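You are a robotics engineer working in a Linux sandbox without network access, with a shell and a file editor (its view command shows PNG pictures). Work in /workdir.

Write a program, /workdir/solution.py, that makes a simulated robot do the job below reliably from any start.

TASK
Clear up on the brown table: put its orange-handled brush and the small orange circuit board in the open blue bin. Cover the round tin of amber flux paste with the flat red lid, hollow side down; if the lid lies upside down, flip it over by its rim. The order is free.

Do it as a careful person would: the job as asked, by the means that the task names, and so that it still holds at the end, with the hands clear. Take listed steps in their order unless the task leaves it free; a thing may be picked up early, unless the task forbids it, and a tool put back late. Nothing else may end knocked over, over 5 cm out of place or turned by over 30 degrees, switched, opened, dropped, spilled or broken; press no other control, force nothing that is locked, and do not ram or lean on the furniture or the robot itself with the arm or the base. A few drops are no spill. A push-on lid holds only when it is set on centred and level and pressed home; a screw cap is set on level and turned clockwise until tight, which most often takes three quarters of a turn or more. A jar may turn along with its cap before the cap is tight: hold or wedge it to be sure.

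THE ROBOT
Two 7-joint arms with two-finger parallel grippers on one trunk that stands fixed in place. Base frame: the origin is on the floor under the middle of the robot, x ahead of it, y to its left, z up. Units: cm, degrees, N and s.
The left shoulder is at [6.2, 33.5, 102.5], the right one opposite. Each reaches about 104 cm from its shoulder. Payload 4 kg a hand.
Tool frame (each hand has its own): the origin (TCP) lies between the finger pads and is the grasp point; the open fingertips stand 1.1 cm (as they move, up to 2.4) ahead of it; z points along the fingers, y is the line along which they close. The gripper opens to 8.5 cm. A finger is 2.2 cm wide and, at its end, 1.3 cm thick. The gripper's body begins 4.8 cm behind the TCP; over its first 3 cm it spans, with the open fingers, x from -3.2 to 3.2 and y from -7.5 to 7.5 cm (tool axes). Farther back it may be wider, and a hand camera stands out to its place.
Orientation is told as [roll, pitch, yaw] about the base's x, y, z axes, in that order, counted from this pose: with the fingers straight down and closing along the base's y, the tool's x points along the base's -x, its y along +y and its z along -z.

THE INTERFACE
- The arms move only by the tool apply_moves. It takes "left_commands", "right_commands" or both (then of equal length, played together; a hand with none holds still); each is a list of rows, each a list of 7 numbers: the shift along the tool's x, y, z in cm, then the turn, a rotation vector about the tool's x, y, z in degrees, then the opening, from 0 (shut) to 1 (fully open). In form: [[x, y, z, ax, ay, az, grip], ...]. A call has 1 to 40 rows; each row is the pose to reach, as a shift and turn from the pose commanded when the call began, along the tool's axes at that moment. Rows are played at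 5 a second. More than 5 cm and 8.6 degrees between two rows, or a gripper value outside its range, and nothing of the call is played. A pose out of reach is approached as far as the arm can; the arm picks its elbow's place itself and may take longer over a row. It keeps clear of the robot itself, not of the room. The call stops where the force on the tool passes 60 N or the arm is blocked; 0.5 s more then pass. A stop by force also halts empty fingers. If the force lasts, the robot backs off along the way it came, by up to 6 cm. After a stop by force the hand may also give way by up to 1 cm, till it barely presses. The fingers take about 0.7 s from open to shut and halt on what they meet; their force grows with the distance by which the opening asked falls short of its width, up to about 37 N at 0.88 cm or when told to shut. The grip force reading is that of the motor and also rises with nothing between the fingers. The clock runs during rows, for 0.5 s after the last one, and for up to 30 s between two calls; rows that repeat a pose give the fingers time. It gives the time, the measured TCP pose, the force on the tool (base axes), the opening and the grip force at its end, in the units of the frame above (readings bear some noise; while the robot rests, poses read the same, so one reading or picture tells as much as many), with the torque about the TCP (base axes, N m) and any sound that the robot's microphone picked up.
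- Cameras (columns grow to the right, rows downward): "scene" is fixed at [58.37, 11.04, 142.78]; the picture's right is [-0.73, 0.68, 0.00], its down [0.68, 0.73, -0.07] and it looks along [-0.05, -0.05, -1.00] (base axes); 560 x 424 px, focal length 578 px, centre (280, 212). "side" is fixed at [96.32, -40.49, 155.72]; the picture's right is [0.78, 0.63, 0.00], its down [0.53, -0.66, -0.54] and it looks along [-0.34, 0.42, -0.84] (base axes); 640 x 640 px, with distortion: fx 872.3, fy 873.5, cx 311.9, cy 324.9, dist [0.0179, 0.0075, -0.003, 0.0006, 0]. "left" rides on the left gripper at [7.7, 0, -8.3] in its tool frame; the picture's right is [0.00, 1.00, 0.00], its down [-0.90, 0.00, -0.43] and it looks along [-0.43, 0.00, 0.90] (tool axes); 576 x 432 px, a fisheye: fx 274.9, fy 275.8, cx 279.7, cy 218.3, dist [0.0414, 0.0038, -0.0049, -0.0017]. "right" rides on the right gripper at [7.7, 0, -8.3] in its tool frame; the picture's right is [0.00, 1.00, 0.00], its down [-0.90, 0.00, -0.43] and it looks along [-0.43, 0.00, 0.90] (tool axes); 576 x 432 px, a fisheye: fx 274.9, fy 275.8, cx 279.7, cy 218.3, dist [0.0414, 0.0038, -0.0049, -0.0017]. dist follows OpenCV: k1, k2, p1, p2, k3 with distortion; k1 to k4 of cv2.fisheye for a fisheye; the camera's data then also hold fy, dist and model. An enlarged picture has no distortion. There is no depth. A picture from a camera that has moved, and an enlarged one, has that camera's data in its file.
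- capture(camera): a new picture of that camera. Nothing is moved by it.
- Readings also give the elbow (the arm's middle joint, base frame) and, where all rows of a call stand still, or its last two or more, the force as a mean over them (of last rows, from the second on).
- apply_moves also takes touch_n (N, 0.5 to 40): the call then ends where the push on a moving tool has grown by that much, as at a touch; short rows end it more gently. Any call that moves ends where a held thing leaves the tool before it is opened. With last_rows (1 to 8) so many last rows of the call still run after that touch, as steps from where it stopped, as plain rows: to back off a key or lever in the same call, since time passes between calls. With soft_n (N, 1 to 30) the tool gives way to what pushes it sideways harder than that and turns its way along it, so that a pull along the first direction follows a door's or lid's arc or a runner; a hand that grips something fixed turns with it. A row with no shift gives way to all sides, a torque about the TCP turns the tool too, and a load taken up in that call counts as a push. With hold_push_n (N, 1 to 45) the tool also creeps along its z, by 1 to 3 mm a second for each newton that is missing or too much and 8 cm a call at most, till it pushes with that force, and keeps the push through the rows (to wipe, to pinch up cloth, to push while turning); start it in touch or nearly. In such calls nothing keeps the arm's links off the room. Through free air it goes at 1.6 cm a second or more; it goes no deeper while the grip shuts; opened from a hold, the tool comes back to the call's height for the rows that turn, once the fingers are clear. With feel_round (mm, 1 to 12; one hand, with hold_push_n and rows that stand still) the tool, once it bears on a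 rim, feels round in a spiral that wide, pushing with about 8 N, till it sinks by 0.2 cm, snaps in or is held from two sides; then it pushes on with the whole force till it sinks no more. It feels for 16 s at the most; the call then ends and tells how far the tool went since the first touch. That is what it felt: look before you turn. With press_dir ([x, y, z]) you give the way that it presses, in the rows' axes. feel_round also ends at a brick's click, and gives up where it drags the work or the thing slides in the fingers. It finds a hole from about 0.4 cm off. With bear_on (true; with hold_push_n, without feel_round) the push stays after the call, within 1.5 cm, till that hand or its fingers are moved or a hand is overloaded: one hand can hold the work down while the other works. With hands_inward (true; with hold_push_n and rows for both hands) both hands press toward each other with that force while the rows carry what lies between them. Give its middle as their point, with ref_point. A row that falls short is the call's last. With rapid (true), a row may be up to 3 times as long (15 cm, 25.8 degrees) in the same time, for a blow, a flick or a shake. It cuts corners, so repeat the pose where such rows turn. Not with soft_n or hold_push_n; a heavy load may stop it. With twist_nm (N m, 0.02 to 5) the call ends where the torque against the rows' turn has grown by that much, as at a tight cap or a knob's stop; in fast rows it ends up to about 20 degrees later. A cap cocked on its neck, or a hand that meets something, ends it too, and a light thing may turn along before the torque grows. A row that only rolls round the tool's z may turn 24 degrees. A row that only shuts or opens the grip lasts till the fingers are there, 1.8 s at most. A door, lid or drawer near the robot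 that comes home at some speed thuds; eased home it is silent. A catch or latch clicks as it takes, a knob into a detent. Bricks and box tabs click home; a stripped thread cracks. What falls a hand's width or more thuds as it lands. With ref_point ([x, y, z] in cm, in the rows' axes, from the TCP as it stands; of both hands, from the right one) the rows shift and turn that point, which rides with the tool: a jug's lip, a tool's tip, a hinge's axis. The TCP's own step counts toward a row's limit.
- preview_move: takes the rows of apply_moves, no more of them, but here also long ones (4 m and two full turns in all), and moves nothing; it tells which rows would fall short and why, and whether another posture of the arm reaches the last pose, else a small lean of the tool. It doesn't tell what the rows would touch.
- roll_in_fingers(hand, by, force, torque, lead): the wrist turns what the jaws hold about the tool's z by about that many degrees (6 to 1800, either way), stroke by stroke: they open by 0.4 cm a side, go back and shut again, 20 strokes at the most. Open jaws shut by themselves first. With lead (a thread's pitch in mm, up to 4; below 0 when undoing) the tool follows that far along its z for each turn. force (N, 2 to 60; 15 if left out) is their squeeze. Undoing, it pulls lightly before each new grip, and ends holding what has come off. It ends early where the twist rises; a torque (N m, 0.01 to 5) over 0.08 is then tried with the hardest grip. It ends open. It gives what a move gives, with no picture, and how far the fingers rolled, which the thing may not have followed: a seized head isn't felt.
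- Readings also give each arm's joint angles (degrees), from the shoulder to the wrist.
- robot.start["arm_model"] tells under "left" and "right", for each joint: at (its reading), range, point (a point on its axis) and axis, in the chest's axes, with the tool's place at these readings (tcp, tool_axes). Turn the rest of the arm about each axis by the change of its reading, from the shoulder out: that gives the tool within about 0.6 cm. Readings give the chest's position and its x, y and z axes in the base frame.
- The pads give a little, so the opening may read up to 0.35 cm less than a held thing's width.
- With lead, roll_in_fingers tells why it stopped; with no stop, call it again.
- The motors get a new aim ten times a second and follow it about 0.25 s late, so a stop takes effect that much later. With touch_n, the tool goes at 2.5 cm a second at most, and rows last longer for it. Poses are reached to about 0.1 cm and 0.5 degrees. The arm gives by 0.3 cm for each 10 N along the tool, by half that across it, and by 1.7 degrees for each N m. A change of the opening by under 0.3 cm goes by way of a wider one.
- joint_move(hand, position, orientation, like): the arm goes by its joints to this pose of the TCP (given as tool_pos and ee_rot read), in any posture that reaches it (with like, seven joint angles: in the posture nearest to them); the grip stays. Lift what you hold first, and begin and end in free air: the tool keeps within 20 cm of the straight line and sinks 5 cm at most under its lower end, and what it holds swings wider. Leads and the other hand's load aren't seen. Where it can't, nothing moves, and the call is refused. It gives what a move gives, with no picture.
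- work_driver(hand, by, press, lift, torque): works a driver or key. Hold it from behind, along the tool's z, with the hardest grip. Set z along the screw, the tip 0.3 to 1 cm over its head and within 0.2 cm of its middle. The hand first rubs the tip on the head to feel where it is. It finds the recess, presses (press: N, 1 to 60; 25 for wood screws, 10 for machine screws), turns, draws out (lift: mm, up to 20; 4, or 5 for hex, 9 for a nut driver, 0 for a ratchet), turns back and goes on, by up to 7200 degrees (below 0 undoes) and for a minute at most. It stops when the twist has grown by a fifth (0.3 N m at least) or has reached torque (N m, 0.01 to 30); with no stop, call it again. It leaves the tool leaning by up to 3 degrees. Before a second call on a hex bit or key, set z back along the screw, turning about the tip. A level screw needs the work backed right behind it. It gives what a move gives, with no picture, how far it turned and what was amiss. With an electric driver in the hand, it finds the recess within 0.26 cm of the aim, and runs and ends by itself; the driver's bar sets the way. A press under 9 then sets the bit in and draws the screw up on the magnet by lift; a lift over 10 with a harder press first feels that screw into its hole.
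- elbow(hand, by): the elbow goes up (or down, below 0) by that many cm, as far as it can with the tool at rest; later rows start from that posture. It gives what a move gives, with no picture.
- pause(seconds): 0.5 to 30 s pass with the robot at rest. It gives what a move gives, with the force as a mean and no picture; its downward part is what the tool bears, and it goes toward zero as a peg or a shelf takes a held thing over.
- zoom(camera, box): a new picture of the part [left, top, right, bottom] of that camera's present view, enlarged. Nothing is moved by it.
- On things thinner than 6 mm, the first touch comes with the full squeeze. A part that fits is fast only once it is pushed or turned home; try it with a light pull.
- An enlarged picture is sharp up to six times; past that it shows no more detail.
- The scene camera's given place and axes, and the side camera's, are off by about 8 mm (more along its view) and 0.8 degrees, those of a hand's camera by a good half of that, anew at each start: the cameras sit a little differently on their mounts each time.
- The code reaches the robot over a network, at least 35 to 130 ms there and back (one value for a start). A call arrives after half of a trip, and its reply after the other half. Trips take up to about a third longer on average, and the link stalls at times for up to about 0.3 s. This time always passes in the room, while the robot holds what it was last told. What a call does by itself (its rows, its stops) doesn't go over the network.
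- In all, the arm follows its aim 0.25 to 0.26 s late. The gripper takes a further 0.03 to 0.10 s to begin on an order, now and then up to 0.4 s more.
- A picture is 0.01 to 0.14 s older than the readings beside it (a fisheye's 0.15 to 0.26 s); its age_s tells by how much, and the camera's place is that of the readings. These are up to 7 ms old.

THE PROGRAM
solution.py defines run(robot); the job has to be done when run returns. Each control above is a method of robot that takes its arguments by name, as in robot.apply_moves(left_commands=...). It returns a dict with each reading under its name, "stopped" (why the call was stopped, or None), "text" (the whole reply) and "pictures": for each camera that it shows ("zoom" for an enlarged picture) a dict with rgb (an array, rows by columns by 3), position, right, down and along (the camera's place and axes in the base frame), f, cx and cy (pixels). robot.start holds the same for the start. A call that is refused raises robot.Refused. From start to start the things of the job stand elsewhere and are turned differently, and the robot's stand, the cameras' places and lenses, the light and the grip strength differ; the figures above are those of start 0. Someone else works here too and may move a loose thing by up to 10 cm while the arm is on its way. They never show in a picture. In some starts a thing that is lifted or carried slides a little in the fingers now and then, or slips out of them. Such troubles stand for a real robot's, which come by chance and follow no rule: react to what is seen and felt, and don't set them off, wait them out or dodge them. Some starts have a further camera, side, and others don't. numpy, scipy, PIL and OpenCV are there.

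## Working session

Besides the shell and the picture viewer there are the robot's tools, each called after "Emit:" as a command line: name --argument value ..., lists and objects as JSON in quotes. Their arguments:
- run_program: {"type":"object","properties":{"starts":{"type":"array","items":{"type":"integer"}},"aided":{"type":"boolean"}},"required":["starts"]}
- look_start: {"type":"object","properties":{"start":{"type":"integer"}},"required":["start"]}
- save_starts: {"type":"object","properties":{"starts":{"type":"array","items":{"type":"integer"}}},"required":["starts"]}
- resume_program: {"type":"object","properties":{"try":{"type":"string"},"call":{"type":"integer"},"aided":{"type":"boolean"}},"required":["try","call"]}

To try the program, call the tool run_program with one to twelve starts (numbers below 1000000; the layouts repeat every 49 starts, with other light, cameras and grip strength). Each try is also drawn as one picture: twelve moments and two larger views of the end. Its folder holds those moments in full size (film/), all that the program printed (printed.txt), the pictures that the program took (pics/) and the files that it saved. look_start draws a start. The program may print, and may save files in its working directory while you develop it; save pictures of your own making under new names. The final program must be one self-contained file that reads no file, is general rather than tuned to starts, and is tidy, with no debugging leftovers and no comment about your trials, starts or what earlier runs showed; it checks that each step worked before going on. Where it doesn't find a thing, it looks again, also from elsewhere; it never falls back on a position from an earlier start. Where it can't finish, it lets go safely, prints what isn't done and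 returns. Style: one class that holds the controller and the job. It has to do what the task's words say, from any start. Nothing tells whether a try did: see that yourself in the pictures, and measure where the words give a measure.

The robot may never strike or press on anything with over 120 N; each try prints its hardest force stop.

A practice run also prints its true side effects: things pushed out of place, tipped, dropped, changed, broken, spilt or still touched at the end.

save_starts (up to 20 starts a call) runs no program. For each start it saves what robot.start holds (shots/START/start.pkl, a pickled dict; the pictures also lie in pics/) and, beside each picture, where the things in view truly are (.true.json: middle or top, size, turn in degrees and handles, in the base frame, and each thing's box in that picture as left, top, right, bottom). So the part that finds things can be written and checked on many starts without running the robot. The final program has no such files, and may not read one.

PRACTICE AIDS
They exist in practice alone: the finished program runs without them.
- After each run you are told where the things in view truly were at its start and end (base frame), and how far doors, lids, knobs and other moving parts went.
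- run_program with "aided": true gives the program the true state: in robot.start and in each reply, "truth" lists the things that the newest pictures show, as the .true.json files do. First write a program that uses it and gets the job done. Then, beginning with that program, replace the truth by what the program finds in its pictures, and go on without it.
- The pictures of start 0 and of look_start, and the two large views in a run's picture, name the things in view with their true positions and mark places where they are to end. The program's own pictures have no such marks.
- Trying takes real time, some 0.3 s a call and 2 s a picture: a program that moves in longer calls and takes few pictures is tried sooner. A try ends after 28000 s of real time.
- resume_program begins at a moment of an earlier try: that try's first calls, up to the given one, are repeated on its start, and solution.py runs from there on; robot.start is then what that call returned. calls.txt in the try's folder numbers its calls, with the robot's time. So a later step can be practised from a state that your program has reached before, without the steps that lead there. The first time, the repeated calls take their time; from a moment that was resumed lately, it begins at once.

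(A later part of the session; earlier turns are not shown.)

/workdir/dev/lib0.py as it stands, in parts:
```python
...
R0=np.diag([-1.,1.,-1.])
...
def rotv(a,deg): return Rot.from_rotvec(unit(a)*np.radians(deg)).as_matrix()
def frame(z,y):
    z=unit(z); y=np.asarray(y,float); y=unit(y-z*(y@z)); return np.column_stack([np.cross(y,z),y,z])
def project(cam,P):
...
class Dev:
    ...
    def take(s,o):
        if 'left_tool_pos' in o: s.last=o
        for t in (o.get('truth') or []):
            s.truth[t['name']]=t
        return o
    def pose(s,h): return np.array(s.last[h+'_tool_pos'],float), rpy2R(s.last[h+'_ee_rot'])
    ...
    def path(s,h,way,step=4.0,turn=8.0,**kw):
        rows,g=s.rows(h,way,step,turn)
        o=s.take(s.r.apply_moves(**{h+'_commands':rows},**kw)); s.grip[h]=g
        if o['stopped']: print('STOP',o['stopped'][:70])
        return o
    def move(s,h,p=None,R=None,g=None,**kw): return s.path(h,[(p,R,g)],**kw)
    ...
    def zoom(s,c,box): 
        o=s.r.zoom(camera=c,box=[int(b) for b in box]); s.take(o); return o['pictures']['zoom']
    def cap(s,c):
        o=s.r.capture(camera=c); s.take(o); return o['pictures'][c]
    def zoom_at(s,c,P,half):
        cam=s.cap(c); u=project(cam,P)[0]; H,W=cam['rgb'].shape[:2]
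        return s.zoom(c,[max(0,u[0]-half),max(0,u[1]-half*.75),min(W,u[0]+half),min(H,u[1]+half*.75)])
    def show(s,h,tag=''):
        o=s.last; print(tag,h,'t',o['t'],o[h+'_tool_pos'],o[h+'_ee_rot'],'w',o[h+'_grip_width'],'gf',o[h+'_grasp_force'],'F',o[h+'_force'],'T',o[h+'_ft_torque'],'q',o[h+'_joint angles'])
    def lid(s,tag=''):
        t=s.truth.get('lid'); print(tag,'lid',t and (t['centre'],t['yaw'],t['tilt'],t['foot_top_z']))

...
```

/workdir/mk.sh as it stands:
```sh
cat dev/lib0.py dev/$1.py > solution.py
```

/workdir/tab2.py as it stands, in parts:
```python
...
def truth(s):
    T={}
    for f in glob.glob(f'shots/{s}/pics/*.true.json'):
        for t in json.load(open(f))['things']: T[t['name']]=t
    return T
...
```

Emit:
run_program --starts '[1,50,99,148]' --aided true

```text
start 1: the program crashed; ended at 1 s after 2 calls; force stops 0; side effects: none; picture: runs/008_start1/film.png
truly, at the start (base frame, cm): flat brush middle [49.1, -2.3, 38.5], turned 16.0 degrees; parts bin middle [66.8, 10.4, 44.2], turned -176.0 degrees; audio board middle [44.6, 13.1, 38.7], turned 5.0 degrees; lid middle [59.3, 12.5, 52.3], turned -90.0 degrees; tin of flux paste middle [55.3, -11.4, 38.8], turned 7.0 degrees; piece of sleeving middle [44.7, -10.4, 38.3]; brass lug middle [49.5, -6.2, 38.1], turned -89.0 degrees; screw middle [42.2, -2.4, 38.3], turned -170.0 degrees; fan rotor middle [56.3, -43.0, 39.4], turned to -0.0 degrees (shut 0.0, open 360.0)
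truly, at the end (base frame, cm): flat brush middle [49.1, -2.3, 38.5], turned 16.0 degrees; parts bin middle [66.8, 10.4, 44.2], turned -176.0 degrees; audio board middle [44.6, 13.1, 38.7], turned 5.0 degrees; lid middle [59.3, 12.5, 52.3], turned -90.0 degrees; tin of flux paste middle [55.3, -11.4, 38.8], turned 7.0 degrees; piece of sleeving middle [44.7, -10.4, 38.3]; brass lug middle [49.5, -6.2, 38.1], turned -89.0 degrees; screw middle [42.2, -2.4, 38.3], turned -170.0 degrees; long screwdriver middle [63.7, 57.0, 35.9], turned 6.0 degrees; fan rotor middle [56.3, -43.0, 39.4], turned to -0.0 degrees (shut 0.0, open 360.0)
truly, parts that move: fan rotor turns from 0 (shut) to 360 (open) degrees: -0 at the start, -0 to -0 on the way, -0 at the end
phi 0 /workdir/runs/008_start1
Traceback (most recent call last):
  File "solution.py", line 122, in run
    d.jm(h,tcp(w,.6)-z*6+[0,0,12],R)
    ~~~~^^^^^^^^^^^^^^^^^^^^^^^^^^^^
  File "solution.py", line 105, in _jm
    o=s.jmove(h,p,R,q); print('jm',h,None if q is None else q.round(),o[h+'_joint angles']); return o
  File "solution.py", line 51, in jmove
    return s.take(s.r.joint_move(hand=h,position=[float(x) for x in p],orientation=[float(x) for x in R2rpy(R)],**kw))
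                  ~~~~~~~~~~~~~~^^^^^^^^^^^^^^^^^^^^^^^^^^^^^^^^^^^^^^^^^^^^^^^^^^^^^^^^^^^^^^^^^^^^^^^^^^^^^^^^^^^^^
Refused: it found no way there; nothing moved

start 50: the program ran to its end; ended at 31 s after 23 calls; force stops 0; side effects: spares box/cap is still touched; picture: runs/008_start50/film.png
truly, at the start (base frame, cm): flat brush middle [49.1, -2.3, 38.5], turned 16.0 degrees; parts bin middle [66.8, 10.4, 44.2], turned -176.0 degrees; audio board middle [44.6, 13.1, 38.7], turned 5.0 degrees; lid middle [59.3, 12.5, 52.3], turned -90.0 degrees; tin of flux paste middle [55.3, -11.4, 38.8], turned 7.0 degrees; piece of sleeving middle [44.7, -10.4, 38.3]; brass lug middle [49.5, -6.2, 38.1], turned -89.0 degrees; screw middle [42.2, -2.4, 38.3], turned -170.0 degrees; fan rotor middle [56.3, -43.0, 39.4], turned to -0.0 degrees (shut 0.0, open 360.0)
truly, at the end (base frame, cm): flat brush middle [49.1, -2.3, 38.5], turned 16.0 degrees; parts bin middle [66.8, 10.4, 44.2], turned -176.0 degrees; audio board middle [44.6, 13.1, 38.7], turned 5.0 degrees; lid middle [59.0, 12.5, 61.8], turned -90.0 degrees; tin of flux paste middle [55.3, -11.4, 38.8], turned 7.0 degrees; screw middle [42.2, -2.4, 38.3], turned -170.0 degrees; brass lug middle [49.5, -6.2, 38.1], turned -89.0 degrees; long screwdriver middle [63.7, 57.0, 35.9], turned 6.0 degrees; brown table middle [55.9, 4.1, 19.0], turned -90.0 degrees; piece of sleeving middle [44.7, -10.4, 38.3]; small pliers handle middle [57.0, 60.9, 35.2], turned to 0.0 degrees (shut 0.0, open 30.0); small pliers middle [56.5, 62.3, 35.3], turned 177.0 degrees; tuner board middle [62.4, 66.1, 35.6], turned -71.0 degrees; tiny screwdriver middle [69.8, 63.8, 35.2], turned 106.0 degrees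; old black test lead middle [77.2, 63.1, 36.7]; stained black probe middle [76.6, 64.0, 35.4], turned 32.0 degrees
truly, parts that move: fan rotor turns from 0 (shut) to 360 (open) degrees: -0 at the start, -0 to -0 on the way, -0 at the end; small pliers handle turns from 0 (shut) to 30 (open) degrees: 0 at the start, 0 to 0 on the way, 0 at the end
phi 35 /workdir/runs/008_start50
jm right [ 57.  72. -19.  92. 107.  65. 115.] [56.2, 72.6, -19.5, 92.2, 107.8, 66.1, 115.0]
 right t 10.6 [54.07, 12.32, 53.6] [-54.7, -0.1, 89.9] w 4.55 gf 0.0 F [-0.3, -0.1, 0.2] T [0.01, -0.01, 0.0] q [54.7, 92.5, -14.5, 72.6, 114.8, 59.7, 113.7]
jm left [-50. 106. -25.  48. -32.  91. -33.] [-49.5, 106.0, -24.1, 47.8, -32.5, 90.9, -32.3]
open right t 20.0 [54.05, 12.34, 53.61] [-54.7, -0.1, 90.0] w 4.55 gf 0.0 F [0.9, 0.8, -0.6] T [-0.02, -0.01, -0.02] q [54.7, 92.5, -14.5, 72.6, 114.8, 59.7, 113.6]
open lid ([59.3, 12.5, 52.3], -90.0, 0, [51.5, 53.2])
1.7 right t 21.6 [53.77, 12.5, 53.24] [-55.3, -0.2, 89.9] w 2.1 gf 11.7 F [1.7, -1.3, 3.3] T [-0.04, -0.21, -0.04] q [55.4, 93.4, -14.3, 71.7, 114.6, 60.3, 113.3]
1.7 lid ([59.3, 12.5, 52.3], -90.0, 0, [51.5, 53.2])
shut right t 23.3 [53.72, 12.51, 53.22] [-55.5, -0.2, 90.1] w 2.04 gf 36.1 F [0.2, -1.5, 4.9] T [-0.08, -0.25, -0.09] q [55.5, 93.5, -14.2, 71.8, 114.9, 60.4, 112.9]
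shut lid ([59.3, 12.5, 52.3], -90.0, 0, [51.5, 53.2])
lift3 right t 25.5 [53.55, 12.49, 55.92] [-54.5, 0.3, 89.9] w 2.04 gf 35.7 F [-0.1, -0.8, -0.3] T [-0.01, 0.0, -0.02] q [55.2, 89.4, -14.6, 75.5, 113.2, 60.1, 114.3]
lift3 lid ([59.0, 12.5, 54.8], -90.0, 2, [53.8, 55.9])
lift10 right t 28.0 [53.68, 12.53, 63.0] [-55.0, -0.2, 90.1] w 2.04 gf 36.1 F [0.3, -0.9, 0.3] T [-0.01, 0.01, 0.05] q [54.2, 80.4, -15.7, 83.5, 112.0, 61.2, 115.2]
lift10 lid ([59.2, 12.6, 62.0], -90.0, 1, [61.1, 63.0])
moved right t 31.1 [53.47, 12.49, 62.8] [-54.8, 0.0, 90.0] w 2.04 gf 35.8 F [0.0, 0.1, -0.3] T [0.01, 0.06, 0.0] q [54.3, 80.6, -15.7, 83.4, 111.7, 61.2, 115.4]
moved lid ([59.0, 12.5, 61.8], -90.0, 1, [60.9, 62.8])

start 99: the program crashed; ended at 20 s after 8 calls; force stops 0; side effects: none; picture: runs/008_start99/film.png
truly, at the start (base frame, cm): flat brush middle [49.1, -2.3, 38.5], turned 16.0 degrees; parts bin middle [66.8, 10.4, 44.2], turned -176.0 degrees; audio board middle [44.6, 13.1, 38.7], turned 5.0 degrees; lid middle [59.3, 12.5, 52.3], turned -90.0 degrees; tin of flux paste middle [55.3, -11.4, 38.8], turned 7.0 degrees; piece of sleeving middle [44.7, -10.4, 38.3]; brass lug middle [49.5, -6.2, 38.1], turned -89.0 degrees
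truly, at the end (base frame, cm): flat brush middle [49.1, -2.3, 38.5], turned 16.0 degrees; parts bin middle [66.8, 10.4, 44.2], turned -176.0 degrees; audio board middle [44.6, 13.1, 38.7], turned 5.0 degrees; lid middle [59.3, 12.5, 52.3], turned -90.0 degrees; tin of flux paste middle [55.3, -11.4, 38.8], turned 7.0 degrees; long screwdriver middle [63.7, 57.0, 35.9], turned 6.0 degrees; brass lug middle [49.5, -6.2, 38.1], turned -89.0 degrees; small pliers handle middle [57.0, 60.9, 35.2], turned to 0.0 degrees (shut 0.0, open 30.0); small pliers middle [56.5, 62.3, 35.3], turned 177.0 degrees; piece of sleeving middle [44.7, -10.4, 38.3]; brown table middle [55.9, 4.1, 19.0], turned -90.0 degrees; tuner board middle [62.4, 66.1, 35.6], turned -71.0 degrees; tiny screwdriver middle [69.8, 63.8, 35.2], turned 106.0 degrees; old black test lead middle [77.2, 63.1, 36.7]; stained black probe middle [76.6, 64.0, 35.4], turned 32.0 degrees
truly, parts that move: small pliers handle turns from 0 (shut) to 30 (open) degrees: 0 at the start, 0 to 0 on the way, 0 at the end
phi 20 /workdir/runs/008_start99
jm right [ 64.  83. -14.  88. 111.  79. 105.] [63.7, 82.9, -15.3, 87.8, 111.8, 80.2, 105.3]
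 right t 9.5 [48.31, 12.5, 67.36] [-69.9, 0.1, 90.1] w 4.54 gf 0.2 F [0.5, 0.3, -0.5] T [-0.01, -0.05, -0.04] q [63.7, 83.0, -15.2, 87.7, 111.8, 80.1, 105.2]
jm left [-50. 106. -25.  48. -32.  91. -33.] [-49.5, 105.9, -24.2, 47.9, -32.3, 90.8, -32.0]
open right t 19.9 [48.31, 12.5, 67.36] [-69.9, 0.1, 90.1] w 4.54 gf 0.0 F [0.8, -0.6, 0.0] T [0.0, -0.01, -0.01] q [63.7, 83.0, -15.2, 87.7, 111.8, 80.1, 105.2]
open lid ([59.3, 12.5, 52.3], -90.0, 0, [51.5, 53.2])
Traceback (most recent call last):
  File "solution.py", line 134, in run
    d.path(h,[(tcp(1.7,0),R,0.2)],step=0.3); look('1.7')
    ~~~~~~^^^^^^^^^^^^^^^^^^^^^^^^^^^^^^^^^
  File "solution.py", line 45, in path
    o=s.take(s.r.apply_moves(**{h+'_commands':rows},**kw)); s.grip[h]=g
             ~~~~~~~~~~~~~~~^^^^^^^^^^^^^^^^^^^^^^^^^^^^^
Refused: the rows must be a list of 1 to 40 entries

start 148: the program ran to its end; ended at 29 s after 23 calls; force stops 0; side effects: spares box/cap is still touched; picture: runs/008_start148/film.png
truly, at the start (base frame, cm): flat brush middle [49.1, -2.3, 38.5], turned 16.0 degrees; parts bin middle [66.8, 10.4, 44.2], turned -176.0 degrees; audio board middle [44.6, 13.1, 38.7], turned 5.0 degrees; lid middle [59.3, 12.5, 52.3], turned -90.0 degrees; tin of flux paste middle [55.3, -11.4, 38.8], turned 7.0 degrees; piece of sleeving middle [44.7, -10.4, 38.3]; brass lug middle [49.5, -6.2, 38.1], turned -89.0 degrees; screw middle [42.2, -2.4, 38.3], turned -170.0 degrees; fan rotor middle [56.3, -43.0, 39.4], turned to -0.0 degrees (shut 0.0, open 360.0)
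truly, at the end (base frame, cm): flat brush middle [49.1, -2.3, 38.5], turned 16.0 degrees; parts bin middle [66.8, 10.4, 44.2], turned -176.0 degrees; audio board middle [44.6, 13.1, 38.7], turned 5.0 degrees; lid middle [59.3, 12.5, 61.3], turned -90.0 degrees; tin of flux paste middle [55.3, -11.4, 38.8], turned 7.0 degrees; screw middle [42.2, -2.4, 38.3], turned -170.0 degrees; long screwdriver middle [63.7, 57.0, 35.9], turned 6.0 degrees; brass lug middle [49.5, -6.2, 38.1], turned -89.0 degrees; brown table middle [55.9, 4.1, 19.0], turned -90.0 degrees; piece of sleeving middle [44.7, -10.4, 38.3]; small pliers handle middle [57.0, 60.9, 35.2], turned to 0.0 degrees (shut 0.0, open 30.0); small pliers middle [56.5, 62.3, 35.3], turned 177.0 degrees; tuner board middle [62.4, 66.1, 35.6], turned -71.0 degrees; tiny screwdriver middle [69.8, 63.8, 35.2], turned 106.0 degrees; old black test lead middle [77.2, 63.1, 36.7]; stained black probe middle [76.6, 64.0, 35.4], turned 32.0 degrees
truly, parts that move: fan rotor turns from 0 (shut) to 360 (open) degrees: -0 at the start, -0 to -0 on the way, -0 at the end; small pliers handle turns from 0 (shut) to 30 (open) degrees: 0 at the start, 0 to 0 on the way, 0 at the end
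phi 48 /workdir/runs/008_start148
jm right [ 58.  64.  -8.  91.  90.  42. 131.] [58.0, 63.7, -7.5, 90.2, 89.2, 42.3, 130.9]
 right t 9.3 [54.56, 12.2, 53.92] [-42.0, -0.2, 90.0] w 4.49 gf 0.0 F [-0.2, 0.1, -0.2] T [-0.01, -0.02, 0.0] q [56.8, 84.9, -2.6, 74.4, 98.5, 36.8, 121.9]
jm left [-50. 106. -25.  48. -32.  91. -33.] [-49.4, 106.3, -24.0, 47.6, -32.8, 91.2, -32.0]
open right t 18.8 [54.56, 12.28, 53.93] [-42.0, -0.2, 90.0] w 4.49 gf 0.0 F [-0.3, -0.6, -0.2] T [0.01, -0.02, 0.01] q [56.8, 84.9, -2.6, 74.3, 98.4, 36.8, 122.1]
open lid ([59.3, 12.5, 52.3], -90.0, 0, [51.5, 53.2])
1.7 right t 21.0 [54.19, 12.58, 53.74] [-42.7, 0.0, 90.0] w 2.33 gf 23.0 F [0.9, -0.7, 6.5] T [-0.1, -0.32, -0.15] q [57.7, 85.5, -2.4, 73.7, 98.0, 37.7, 121.9]
1.7 lid ([59.4, 12.7, 52.3], -90.0, 2, [51.3, 53.4])
shut right t 22.4 [54.21, 12.64, 53.86] [-42.7, 0.3, 89.9] w 2.25 gf 35.4 F [0.2, -2.0, 7.9] T [0.0, -0.44, -0.17] q [57.7, 85.5, -2.6, 73.4, 97.2, 37.9, 122.7]
shut lid ([59.5, 12.7, 52.3], -90.0, 3, [51.2, 53.5])
lift3 right t 24.2 [53.71, 12.46, 55.82] [-41.3, 0.1, 90.4] w 2.06 gf 38.2 F [-0.2, 0.4, 0.0] T [0.0, 0.05, -0.02] q [57.1, 82.0, -3.0, 77.0, 97.1, 36.7, 123.5]
lift3 lid ([59.0, 12.6, 53.8], -90.0, 10, [52.1, 55.5])
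lift10 right t 26.5 [53.94, 12.41, 63.34] [-41.8, -0.4, 90.0] w 2.06 gf 38.7 F [0.2, -0.1, -0.2] T [0.03, -0.01, 0.04] q [55.9, 72.7, -4.8, 83.5, 94.7, 38.2, 127.2]
lift10 lid ([59.3, 12.5, 61.4], -90.0, 10, [59.7, 63.1])
moved right t 29.1 [53.91, 12.43, 63.23] [-42.0, 0.2, 90.0] w 2.06 gf 38.2 F [-0.7, 0.6, -1.3] T [0.01, 0.0, 0.02] q [56.7, 73.0, -3.9, 82.9, 93.2, 38.1, 128.2]
moved lid ([59.3, 12.6, 61.3], -90.0, 10, [59.7, 63.0])
```

```bash
cd /workdir; cat > dev/e5.py <<'E'
def run(robot):
    d=Dev(robot); h='left'
    L=d.truth['lid']; c=np.array(L['centre']); top=L['foot_top_z'][1]
    R=rotv([0,1,0],-30)@R0
    tip=np.array([1.1,0,2.35]) if (R@[1,0,0])[2]<0 else np.array([-1.1,0,2.35])
    d.move(h,np.array([c[0],c[1],top+6])-R@tip,R,0.0); d.move(h,None,None,0.0)
    xs=(0,-2,-2.6,-2.9,-3.2,-3.5,-3.8,-4.1,-4.4,-4.7) if L['tilt']<90 else (0,-2,-3,-3.5)
    for x in xs:
        P=np.array([c[0]+x,c[1],top])
        d.move(h,P+[0,0,0.5]-R@tip,R); d.move(h,P+[0,0,0.5]-R@tip,R)
        o=d.move(h,P+[0,0,-2.0]-R@tip,R,step=0.07,touch_n=2)
        p,Rm=d.pose(h); print(x,(p+Rm@tip-[c[0],c[1],top]).round(2),o[h+'_force'])
        d.move(h,P+[0,0,0.6]-R@tip,R)
    d.cap(h); d.lid()
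E
sh mk.sh e5
```

```text
(no output)
```

Emit:
run_program --starts '[19,2]' --aided true

```text
start 19: the program ran to its end; ended at 70 s after 43 calls; force stops 0; side effects: none; picture: runs/009_start19/film.png
truly, at the start (base frame, cm): flat brush middle [49.1, -2.3, 38.5], turned 16.0 degrees; parts bin middle [64.7, 12.4, 44.2], turned 89.0 degrees; audio board middle [55.1, -7.5, 38.7], turned -89.0 degrees; lid middle [59.3, 12.5, 51.3], turned -90.0 degrees; tin of flux paste middle [72.8, -7.7, 38.8], turned 88.0 degrees; piece of sleeving middle [44.7, -10.4, 38.3]
truly, at the end (base frame, cm): flat brush middle [49.1, -2.3, 38.5], turned 16.0 degrees; parts bin middle [64.7, 12.4, 44.2], turned 89.0 degrees; audio board middle [55.1, -7.5, 38.7], turned -89.0 degrees; lid middle [61.1, 12.5, 51.3], turned -89.0 degrees; tin of flux paste middle [72.8, -7.7, 38.8], turned 88.0 degrees; brown table middle [55.9, 4.1, 19.0], turned -90.0 degrees; screw middle [42.2, -2.4, 38.3], turned -170.0 degrees; brass lug middle [49.5, -6.2, 38.1], turned -89.0 degrees; piece of sleeving middle [44.7, -10.4, 38.3]
STOP stopped in row 17 (left hand): the force on the tool changed by as muc
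0 [-0.02 -0.01 -0.37] [0.1, -0.5, 0.4]
STOP stopped in row 15 (left hand): the force on the tool changed by as muc
-2 [-1.99 -0.   -0.38] [0.3, -0.5, 0.0]
STOP stopped in row 16 (left hand): the force on the tool changed by as muc
-2.6 [-2.63 -0.04 -0.38] [0.7, 1.1, 0.4]
STOP stopped in row 17 (left hand): the force on the tool changed by as muc
-2.9 [-2.9  -0.05 -0.39] [0.6, -0.5, 0.8]
STOP stopped in row 15 (left hand): the force on the tool changed by as muc
-3.2 [-3.2   0.01 -0.37] [-1.0, -0.2, 0.1]
STOP stopped in row 16 (left hand): the force on the tool changed by as muc
-3.5 [-3.49  0.02 -0.36] [-0.3, -0.1, 0.6]
STOP stopped in row 11 (left hand): the force on the tool changed by as muc
-3.8 [-3.81  0.01  0.02] [0.3, -0.3, 0.9]
STOP stopped in row 10 (left hand): the force on the tool changed by as muc
-4.1 [-4.1  -0.01 -0.03] [0.9, -0.3, 0.8]
STOP stopped in row 27 (left hand): the force on the tool changed by as muc
-4.4 [-4.42 -0.08 -1.21] [0.2, 0.6, 0.6]
-4.7 [-4.77  0.03 -1.87] [-0.1, -0.2, 0.1]
 lid ([61.1, 12.5, 51.3], -89.0, 0, [50.5, 52.2])

start 2: the program ran to its end; ended at 34 s after 19 calls; force stops 0; side effects: none; picture: runs/009_start2/film.png
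truly, at the start (base frame, cm): flat brush middle [49.1, 2.7, 38.5], turned 16.0 degrees; parts bin middle [68.5, 17.5, 44.2], turned 0.0 degrees; audio board middle [55.1, -2.5, 38.7], turned -89.0 degrees; lid middle [51.1, 17.5, 38.8], turned -90.0 degrees; tin of flux paste middle [65.5, -0.3, 38.8], turned 111.0 degrees; piece of sleeving middle [44.7, -5.4, 38.3]; brass lug middle [49.5, -1.2, 38.1], turned -89.0 degrees; brown table middle [55.9, 9.1, 19.0], turned -90.0 degrees; fan rotor middle [56.3, -38.0, 39.4], turned to -0.0 degrees (shut 0.0, open 360.0)
truly, at the end (base frame, cm): flat brush middle [49.1, 2.7, 38.5], turned 16.0 degrees; parts bin middle [68.5, 17.5, 44.2], turned 0.0 degrees; audio board middle [55.1, -2.5, 38.7], turned -89.0 degrees; lid middle [51.1, 17.5, 38.8], turned -90.0 degrees; tin of flux paste middle [65.5, -0.3, 38.8], turned 111.0 degrees; screw middle [42.2, 2.6, 38.3], turned -170.0 degrees; brown table middle [55.9, 9.1, 19.0], turned -90.0 degrees; brass lug middle [49.5, -1.2, 38.1], turned -89.0 degrees; piece of sleeving middle [44.7, -5.4, 38.3]; long screwdriver middle [63.7, 62.0, 35.9], turned 6.0 degrees; fan rotor middle [56.3, -38.0, 39.4], turned to -0.0 degrees (shut 0.0, open 360.0)
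truly, parts that move: fan rotor turns from 0 (shut) to 360 (open) degrees: -0 at the start, -0 to -0 on the way, -0 at the end
STOP stopped in row 25 (left hand): the force on the tool changed by as muc
0 [-0.05 -0.09 -1.03] [-0.7, 0.2, 0.4]
STOP stopped in row 24 (left hand): the force on the tool changed by as muc
-2 [-1.97 -0.09 -1.03] [-0.5, 0.1, 0.9]
STOP stopped in row 24 (left hand): the force on the tool changed by as muc
-3 [-3.    0.02 -1.02] [-0.6, -0.3, -0.5]
STOP stopped in row 25 (left hand): the force on the tool changed by as muc
-3.5 [-3.57  0.04 -1.02] [0.3, 0.3, 0.5]
 lid ([51.1, 17.5, 38.8], -90.0, 180, [38.0, 39.7])
```

```bash
cd /workdir; cat >> dev/lib0.py <<'E'
import os
def nxt(opts):
    for i,o in enumerate(opts):
        try:
            os.mkdir(f'/workdir/dev/cnt/{i}'); return o
        except FileExistsError: pass
def tipz(w): return 2.4-5.75*(1-np.sqrt(1-((w/2-0.58)/5.75)**2))-0.0
E
cat > dev/e6.py <<'E'
def run(robot):
    d=Dev(robot); h='left'
    phi=nxt([90,75,60,48])
    print('phi',phi,tipz(8.5),tipz(0))
    L=d.truth['lid']; c=np.array(L['centre']); top=L['foot_top_z'][1]
    R=frame(rotv([0,1,0],phi)@[1,0,0],[-1,0,-1]); z=R[:,2]; y=R[:,1]  # +y finger is the outer/lower one
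    def tcp(w,xt,zt): return np.array([c[0]-4.9+xt,c[1],top+zt])+y*w/2-z*tipz(w)
    w=3.0
    d.jm(h,tcp(w,1.8,12),R)
    d.move(h,tcp(w,1.8,1.0),R,w/8.5);d.move(h,tcp(w,1.8,.5),R,w/8.5)
    d.move(h,tcp(w,1.8,-1.0),R,step=0.07,touch_n=2); d.show(h)
    p,Rm=d.pose(h); print('tip',p-Rm[:,1]*w/2+Rm[:,2]*tipz(w)-[c[0]-4.9,c[1],top])
    def look(tag):
        d.show(h,tag); d.cap(h); d.lid(tag)
    w2={90:1.3,75:1.4,60:1.7,48:2.0}[phi]
    d.path(h,[(tcp(w2,1.3,-0.35),R,w2/8.5)],step=0.1); look('near')
    d.path(h,[(None,None,0.0),(None,None,0),(None,None,0)]); look('shut')
    p=d.pose(h)[0]
    d.move(h,p+[0,0,3],R,0,step=0.5); look('lift3')
    d.move(h,p+[0,0,10],R,0,step=1); look('lift10')
    d.move(h,p+[0,10,14],R,0); d.move(h,p+[0,0,10],R,0); look('moved')
    d.zoom_at('right',p+[3,0,8],60)
E
sh mk.sh e6; rm -rf dev/cnt; mkdir -m 777 dev/cnt; cat > pr.sh <<'E'
n=$(ls -d runs/* | tail -1 | sed 's/_start.*//'); for f in ${n}_*; do echo == $f; cut -c1-${1:-200} $f/printed.txt; done
E
```

```text
(no output)
```

Emit:
run_program --starts '[19,68,117,166]' --aided true

```text
start 19: the program ran to its end; ended at 21 s after 17 calls; force stops 0; side effects: none; picture: runs/010_start19/film.png
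truly, at the start (base frame, cm): flat brush middle [49.1, -2.3, 38.5], turned 16.0 degrees; parts bin middle [64.7, 12.4, 44.2], turned 89.0 degrees; audio board middle [55.1, -7.5, 38.7], turned -89.0 degrees; lid middle [59.3, 12.5, 51.3], turned -90.0 degrees; tin of flux paste middle [72.8, -7.7, 38.8], turned 88.0 degrees; piece of sleeving middle [44.7, -10.4, 38.3]
truly, at the end (base frame, cm): flat brush middle [49.1, -2.3, 38.5], turned 16.0 degrees; parts bin middle [65.3, 12.4, 44.2], turned 89.0 degrees; audio board middle [55.1, -7.5, 38.7], turned -89.0 degrees; lid middle [60.1, 12.5, 51.3], turned -90.0 degrees; tin of flux paste middle [72.8, -7.7, 38.8], turned 88.0 degrees; screw middle [42.2, -2.4, 38.3], turned -170.0 degrees; brass lug middle [49.5, -6.2, 38.1], turned -89.0 degrees; brown table middle [55.9, 4.1, 19.0], turned -90.0 degrees; piece of sleeving middle [44.7, -10.4, 38.3]
phi 48 1.076465858899174 2.3706730373269886
jm left [ 32.  67.  -6. 122. -35. -53.  89.] [34.5, 67.0, -3.1, 122.1, -33.2, -50.9, 86.1]
STOP stopped in row 2 (left hand): the force on the tool changed by as much
 left t 8.3 [53.59, 12.42, 53.74] [-41.9, -0.2, 90.1] w 3.04 gf 0.1 F [-0.2, 1.1, 2.2] T [-0.02, -0.03, -0.01] q [35.2, 83.7, -2.5, 110.9, -30.9, -55.5, 82.3]
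tip [ 1.8597858  -0.07279404  0.81054206]
near left t 11.7 [53.23, 12.52, 52.99] [-42.1, 0.2, 90.0] w 2.1 gf 0.1 F [-2.3, -0.2, 4.9] T [-0.02, -0.02, 0.01] q [35.2, 85.0, -2.5, 110.7, -30.0, -56.8, 81.4]
near lid ([59.7, 12.5, 52.1], -90.0, 14, [50.1, 54.1])
shut left t 13.4 [53.31, 12.53, 52.81] [-42.0, 0.1, 89.9] w 0.0 gf 33.4 F [-0.5, 0.8, -0.2] T [-0.04, 0.01, 0.01] q [35.1, 85.2, -2.4, 110.4, -29.9, -56.4, 81.5]
shut lid ([59.1, 12.5, 53.1], -90.0, 37, [49.5, 56.7])
lift3 left t 15.3 [53.34, 12.56, 55.85] [-41.9, 0.1, 89.9] w 0.0 gf 34.2 F [0.2, -0.1, 0.3] T [0.04, 0.01, -0.02] q [35.3, 80.8, -2.1, 114.0, -30.2, -55.6, 81.5]
lift3 lid ([60.1, 12.5, 51.3], -90.0, 0, [50.5, 52.2])
lift10 left t 17.5 [53.27, 12.54, 62.76] [-41.9, 0.1, 89.9] w 0.0 gf 33.9 F [-0.4, 0.3, -0.6] T [-0.02, -0.01, 0.01] q [35.5, 70.4, -2.1, 120.9, -31.9, -52.4, 83.5]
lift10 lid ([60.1, 12.5, 51.3], -90.0, 0, [50.5, 52.2])
moved left t 20.3 [53.41, 12.44, 62.7] [-42.0, -0.1, 90.1] w 0.0 gf 34.2 F [-1.2, -0.4, -0.2] T [-0.04, 0.02, 0.0] q [35.9, 70.5, -1.9, 120.4, -32.5, -52.1, 83.7]
moved lid ([60.1, 12.5, 51.3], -90.0, 0, [50.5, 52.2])

start 68: the program ran to its end; ended at 24 s after 17 calls; force stops 0; side effects: spares box/cap is still touched; picture: runs/010_start68/film.png
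truly, at the start (base frame, cm): flat brush middle [49.1, -2.3, 38.5], turned 16.0 degrees; parts bin middle [64.7, 12.4, 44.2], turned 89.0 degrees; audio board middle [55.1, -7.5, 38.7], turned -89.0 degrees; lid middle [59.3, 12.5, 51.3], turned -90.0 degrees; tin of flux paste middle [72.8, -7.7, 38.8], turned 88.0 degrees; piece of sleeving middle [44.7, -10.4, 38.3]; brass lug middle [49.5, -6.2, 38.1], turned -89.0 degrees; fan rotor middle [56.3, -43.0, 39.4], turned to -0.0 degrees (shut 0.0, open 360.0)
truly, at the end (base frame, cm): flat brush middle [49.1, -2.3, 38.5], turned 16.0 degrees; parts bin middle [64.7, 12.4, 44.2], turned 89.0 degrees; audio board middle [55.1, -7.5, 38.7], turned -89.0 degrees; lid middle [59.2, 12.2, 61.2], turned -90.0 degrees; tin of flux paste middle [72.8, -7.7, 38.8], turned 88.0 degrees; screw middle [42.2, -2.4, 38.3], turned -170.0 degrees; brass lug middle [49.5, -6.2, 38.1], turned -89.0 degrees; brown table middle [55.9, 4.1, 19.0], turned -90.0 degrees; piece of sleeving middle [44.7, -10.4, 38.3]; fan rotor middle [56.3, -43.0, 39.4], turned to -0.0 degrees (shut 0.0, open 360.0)
truly, parts that move: fan rotor turns from 0 (shut) to 360 (open) degrees: -0 at the start, -0 to -0 on the way, -0 at the end
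phi 75 1.076465858899174 2.3706730373269886
jm left [  3.  65. -38. 104.  91.  38. -12.] [4.2, 63.8, -35.0, 103.9, 90.1, 35.1, -12.2]
STOP stopped in row 16 (left hand): the force on the tool changed by as muc
 left t 14.0 [54.28, 12.7, 53.61] [-15.2, 0.1, 90.1] w 3.02 gf 0.3 F [0.2, -0.2, 1.4] T [0.0, -0.02, 0.01] q [6.6, 79.6, -30.1, 97.3, 109.8, 33.9, -27.1]
tip [ 1.93735904  0.20035969 -0.44126731]
near left t 16.2 [54.35, 12.52, 53.95] [-15.1, 0.1, 89.6] w 1.42 gf 0.0 F [-0.2, 0.2, 0.0] T [-0.02, -0.02, 0.03] q [6.7, 79.0, -30.0, 97.2, 108.7, 33.4, -25.9]
near lid ([59.2, 12.4, 51.3], -90.0, 0, [50.5, 52.2])
shut left t 17.6 [54.35, 12.53, 53.95] [-15.1, 0.1, 89.7] w 1.27 gf 26.3 F [0.1, 0.0, -0.5] T [-0.01, 0.0, 0.01] q [6.7, 79.0, -30.0, 97.2, 108.7, 33.4, -25.9]
shut lid ([59.2, 12.4, 51.3], -90.0, 0, [50.5, 52.2])
lift3 left t 19.4 [54.41, 12.6, 56.96] [-14.7, 0.0, 90.0] w 1.27 gf 27.5 F [0.2, -0.1, -0.5] T [0.0, 0.04, 0.0] q [6.5, 75.0, -30.6, 99.0, 103.2, 33.2, -22.2]
lift3 lid ([59.2, 12.4, 54.3], -90.0, 0, [53.4, 55.2])
lift10 left t 21.4 [54.31, 12.51, 64.08] [-14.6, 0.0, 90.0] w 1.27 gf 26.6 F [0.3, 0.5, -0.4] T [-0.03, 0.03, 0.01] q [5.2, 66.0, -33.4, 102.8, 92.0, 34.1, -13.7]
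lift10 lid ([59.1, 12.4, 61.4], -90.0, 0, [60.6, 62.3])
moved left t 23.9 [54.36, 12.34, 63.8] [-15.3, -0.1, 90.0] w 1.27 gf 27.4 F [0.3, 0.5, -1.1] T [0.02, -0.01, 0.0] q [5.3, 66.6, -33.7, 103.0, 94.2, 35.0, -15.8]
moved lid ([59.2, 12.2, 61.2], -90.0, 0, [60.3, 62.1])

start 117: the program ran to its end; ended at 21 s after 17 calls; force stops 0; side effects: spares box/cap is still touched; picture: runs/010_start117/film.png
truly, at the start (base frame, cm): flat brush middle [49.1, -2.3, 38.5], turned 16.0 degrees; parts bin middle [64.7, 12.4, 44.2], turned 89.0 degrees; audio board middle [55.1, -7.5, 38.7], turned -89.0 degrees; lid middle [59.3, 12.5, 51.3], turned -90.0 degrees; tin of flux paste middle [72.8, -7.7, 38.8], turned 88.0 degrees; piece of sleeving middle [44.7, -10.4, 38.3]; brass lug middle [49.5, -6.2, 38.1], turned -89.0 degrees; fan rotor middle [56.3, -43.0, 39.4], turned to -0.0 degrees (shut 0.0, open 360.0)
truly, at the end (base frame, cm): flat brush middle [49.1, -2.3, 38.5], turned 16.0 degrees; parts bin middle [64.7, 12.4, 44.2], turned 89.0 degrees; audio board middle [55.1, -7.5, 38.7], turned -89.0 degrees; lid middle [59.6, 12.6, 61.4], turned -90.0 degrees; tin of flux paste middle [72.8, -7.7, 38.8], turned 88.0 degrees; screw middle [42.2, -2.4, 38.3], turned -170.0 degrees; brass lug middle [49.5, -6.2, 38.1], turned -89.0 degrees; brown table middle [55.9, 4.1, 19.0], turned -90.0 degrees; piece of sleeving middle [44.7, -10.4, 38.3]; fan rotor middle [56.3, -43.0, 39.4], turned to -0.0 degrees (shut 0.0, open 360.0)
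truly, parts that move: fan rotor turns from 0 (shut) to 360 (open) degrees: -0 at the start, -0 to -0 on the way, -0 at the end
phi 90 1.076465858899174 2.3706730373269886
jm left [ 17.  60. -10.  88.  16.  33.  54.] [16.5, 59.9, -10.4, 88.3, 16.1, 33.3, 54.7]
STOP stopped in row 16 (left hand): the force on the tool changed by as muc
 left t 11.1 [54.68, 12.66, 54.15] [-0.1, 0.2, 89.9] w 3.04 gf 0.1 F [0.4, -0.3, 0.3] T [0.0, -0.03, -0.03] q [17.9, 74.6, -7.7, 82.9, 18.2, 23.6, 53.3]
tip [ 1.78404077  0.1492651  -0.37328714]
near left t 12.7 [55.01, 12.48, 54.23] [0.0, -0.2, 90.3] w 1.28 gf 0.1 F [0.3, -0.3, 0.3] T [0.03, 0.03, 0.0] q [18.3, 74.7, -7.5, 81.7, 18.0, 24.8, 52.9]
near lid ([59.3, 12.4, 51.3], -89.0, 0, [50.5, 52.2])
shut left t 14.1 [55.1, 12.49, 54.25] [0.0, -0.2, 90.3] w 1.2 gf 23.9 F [0.4, 0.6, 0.3] T [0.0, 0.0, 0.01] q [18.3, 74.7, -7.6, 81.6, 18.0, 25.0, 53.0]
shut lid ([59.4, 12.4, 51.3], -89.0, 0, [50.5, 52.2])
lift3 left t 15.9 [55.19, 12.39, 57.18] [0.0, -0.2, 90.4] w 1.2 gf 23.6 F [-0.1, 0.1, -0.6] T [0.0, 0.0, -0.01] q [17.9, 71.2, -8.2, 83.4, 17.9, 26.7, 53.0]
lift3 lid ([59.5, 12.4, 54.3], -89.0, 0, [53.4, 55.1])
lift10 left t 18.2 [55.05, 12.67, 64.48] [0.2, 0.3, 89.8] w 1.2 gf 24.2 F [0.6, 0.1, -0.8] T [-0.01, 0.03, -0.02] q [15.9, 62.6, -10.7, 87.1, 17.4, 32.0, 54.4]
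lift10 lid ([59.3, 12.6, 61.6], -90.0, 1, [60.6, 62.5])
moved left t 20.7 [55.31, 12.66, 64.28] [-0.2, -0.2, 89.9] w 1.2 gf 23.7 F [0.3, -0.2, 0.1] T [0.02, -0.01, 0.0] q [16.3, 62.9, -10.5, 86.8, 18.3, 31.9, 53.3]
moved lid ([59.6, 12.6, 61.4], -90.0, 0, [60.5, 62.3])

start 166: the program ran to its end; ended at 19 s after 17 calls; force stops 0; side effects: spares box/cap is still touched; picture: runs/010_start166/film.png
truly, at the start (base frame, cm): flat brush middle [49.1, -2.3, 38.5], turned 16.0 degrees; parts bin middle [64.7, 12.4, 44.2], turned 89.0 degrees; audio board middle [55.1, -7.5, 38.7], turned -89.0 degrees; lid middle [59.3, 12.5, 51.3], turned -90.0 degrees; tin of flux paste middle [72.8, -7.7, 38.8], turned 88.0 degrees; piece of sleeving middle [44.7, -10.4, 38.3]; brass lug middle [49.5, -6.2, 38.1], turned -89.0 degrees; screw middle [42.2, -2.4, 38.3], turned -170.0 degrees; fan rotor middle [56.3, -43.0, 39.4], turned to -0.0 degrees (shut 0.0, open 360.0)
truly, at the end (base frame, cm): flat brush middle [49.1, -2.3, 38.5], turned 16.0 degrees; parts bin middle [64.7, 12.4, 44.2], turned 89.0 degrees; audio board middle [55.1, -7.5, 38.7], turned -89.0 degrees; lid middle [59.1, 12.5, 61.4], turned -90.0 degrees; tin of flux paste middle [72.8, -7.7, 38.8], turned 88.0 degrees; screw middle [42.2, -2.4, 38.3], turned -170.0 degrees; brass lug middle [49.5, -6.2, 38.1], turned -89.0 degrees; brown table middle [55.9, 4.1, 19.0], turned -90.0 degrees; piece of sleeving middle [44.7, -10.4, 38.3]; fan rotor middle [56.3, -43.0, 39.4], turned to -0.0 degrees (shut 0.0, open 360.0)
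truly, parts that move: fan rotor turns from 0 (shut) to 360 (open) degrees: -0 at the start, -0 to -0 on the way, -0 at the end
phi 60 1.076465858899174 2.3706730373269886
jm left [ 25.  61. -11. 117. -45. -33. 108.] [26.9, 60.2, -7.1, 116.8, -41.5, -31.0, 102.9]
STOP stopped in row 8 (left hand): the force on the tool changed by as much
 left t 9.0 [53.7, 12.67, 53.65] [-30.0, 0.1, 89.8] w 3.04 gf 0.1 F [-0.2, -0.1, 0.0] T [0.01, 0.0, 0.0] q [24.6, 78.2, -9.3, 108.0, -33.7, -39.8, 98.4]
tip [1.76197682 0.1591994  0.18569367]
near left t 10.2 [53.8, 12.49, 53.53] [-30.0, 0.1, 89.8] w 1.77 gf 0.3 F [0.4, 0.6, 0.7] T [0.03, -0.02, 0.01] q [24.8, 78.3, -9.3, 107.6, -33.9, -39.5, 98.4]
near lid ([59.3, 12.5, 51.3], -90.0, 0, [50.5, 52.2])
shut left t 11.6 [53.8, 12.5, 53.52] [-30.0, 0.2, 89.8] w 1.36 gf 25.0 F [0.1, -0.5, 0.3] T [-0.02, -0.01, -0.03] q [24.8, 78.3, -9.3, 107.6, -33.9, -39.5, 98.4]
shut lid ([59.2, 12.5, 51.8], -90.0, 7, [50.3, 53.2])
lift3 left t 13.5 [53.79, 12.43, 56.51] [-29.8, -0.2, 90.3] w 1.36 gf 24.2 F [-0.4, 0.0, -0.1] T [0.02, 0.01, 0.05] q [26.2, 73.7, -8.2, 109.9, -36.6, -37.0, 99.1]
lift3 lid ([59.2, 12.5, 54.7], -90.0, 7, [53.2, 56.2])
lift10 left t 15.7 [53.64, 12.61, 63.51] [-30.2, 0.1, 90.0] w 1.36 gf 24.5 F [-0.4, -0.9, 0.0] T [0.01, 0.02, 0.0] q [26.7, 63.4, -7.4, 116.0, -39.4, -33.4, 101.1]
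lift10 lid ([59.1, 12.6, 61.8], -90.0, 8, [60.3, 63.3])
moved left t 18.9 [53.72, 12.53, 63.17] [-29.8, -0.2, 90.0] w 1.36 gf 24.6 F [-0.9, -1.1, -0.8] T [0.02, 0.04, -0.04] q [27.3, 63.7, -6.7, 115.2, -40.1, -32.2, 101.5]
moved lid ([59.1, 12.5, 61.4], -90.0, 7, [59.9, 62.9])
```

```bash
cd /workdir; cat >> dev/lib0.py <<'E'
CAM=np.array([7.7,0,-8.3])
def lookpose(target,eye,yaw):
    R=frame(np.asarray(target,float)-eye,rotv([0,0,1],yaw)@[0,1,0])@rotv([0,1,0],8)
    return eye-R@CAM,R
def _zoom3(s,h,P,radius):
    cam=s.r.start['pictures'][h]; p,R=s.pose(h)
    c=dict(cam,position=p+R@CAM,right=R[:,1],down=R@[-.9026,0,-.4305],along=R@[-.4305,0,.9026])
    u=project(c,P)[0]; half=cam['f']*np.arctan(radius/np.linalg.norm(P-c['position']))
    H,W=cam['rgb'].shape[:2]; half=min(half,H/2-1)
    u=np.clip(u,[half,half],[W-half,H-half])
    z=s.zoom(h,[u[0]-half,u[1]-half,u[0]+half,u[1]+half]); z['hand']=h; z['tool']=s.pose(h); z['w']=s.last[h+'_grip_width']; return z
Dev.zoom3=_zoom3
E
cat > dev/e7.py <<'E'
def run(robot):
    d=Dev(robot); C=np.array([59,4,38.]); views=[]
    for eye,yaw in (((-15,17,42),0),((12,19,40),-75),((-2,26,34),65)):
        for h,sg in (('left',1),('right',-1)):
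            p,R=lookpose(C,C+np.array(eye)*[1,sg,1],yaw*sg)
            d.jm(h,p,R)
        d.take(robot.pause(seconds=0.5))
        for h in ('left','right'): views.append(d.zoom3(h,C,30))
    close=[]
    d.jm('right',[45,-32,78],R0)
    L=np.array(d.truth['lid']['centre'])
    for off,yaw in (((-6,3,27),0),((-3,16,24),-50)):
        d.jm('left',*lookpose(L,L+off,yaw)); d.take(robot.pause(seconds=0.5)); close.append(d.zoom3('left',L,14))
    pickle.dump(dict(views=views,close=close,truth=d.truth,start=robot.start),open('data.pkl','wb'))
E
sh mk.sh e7
```

```text
(no output)
```

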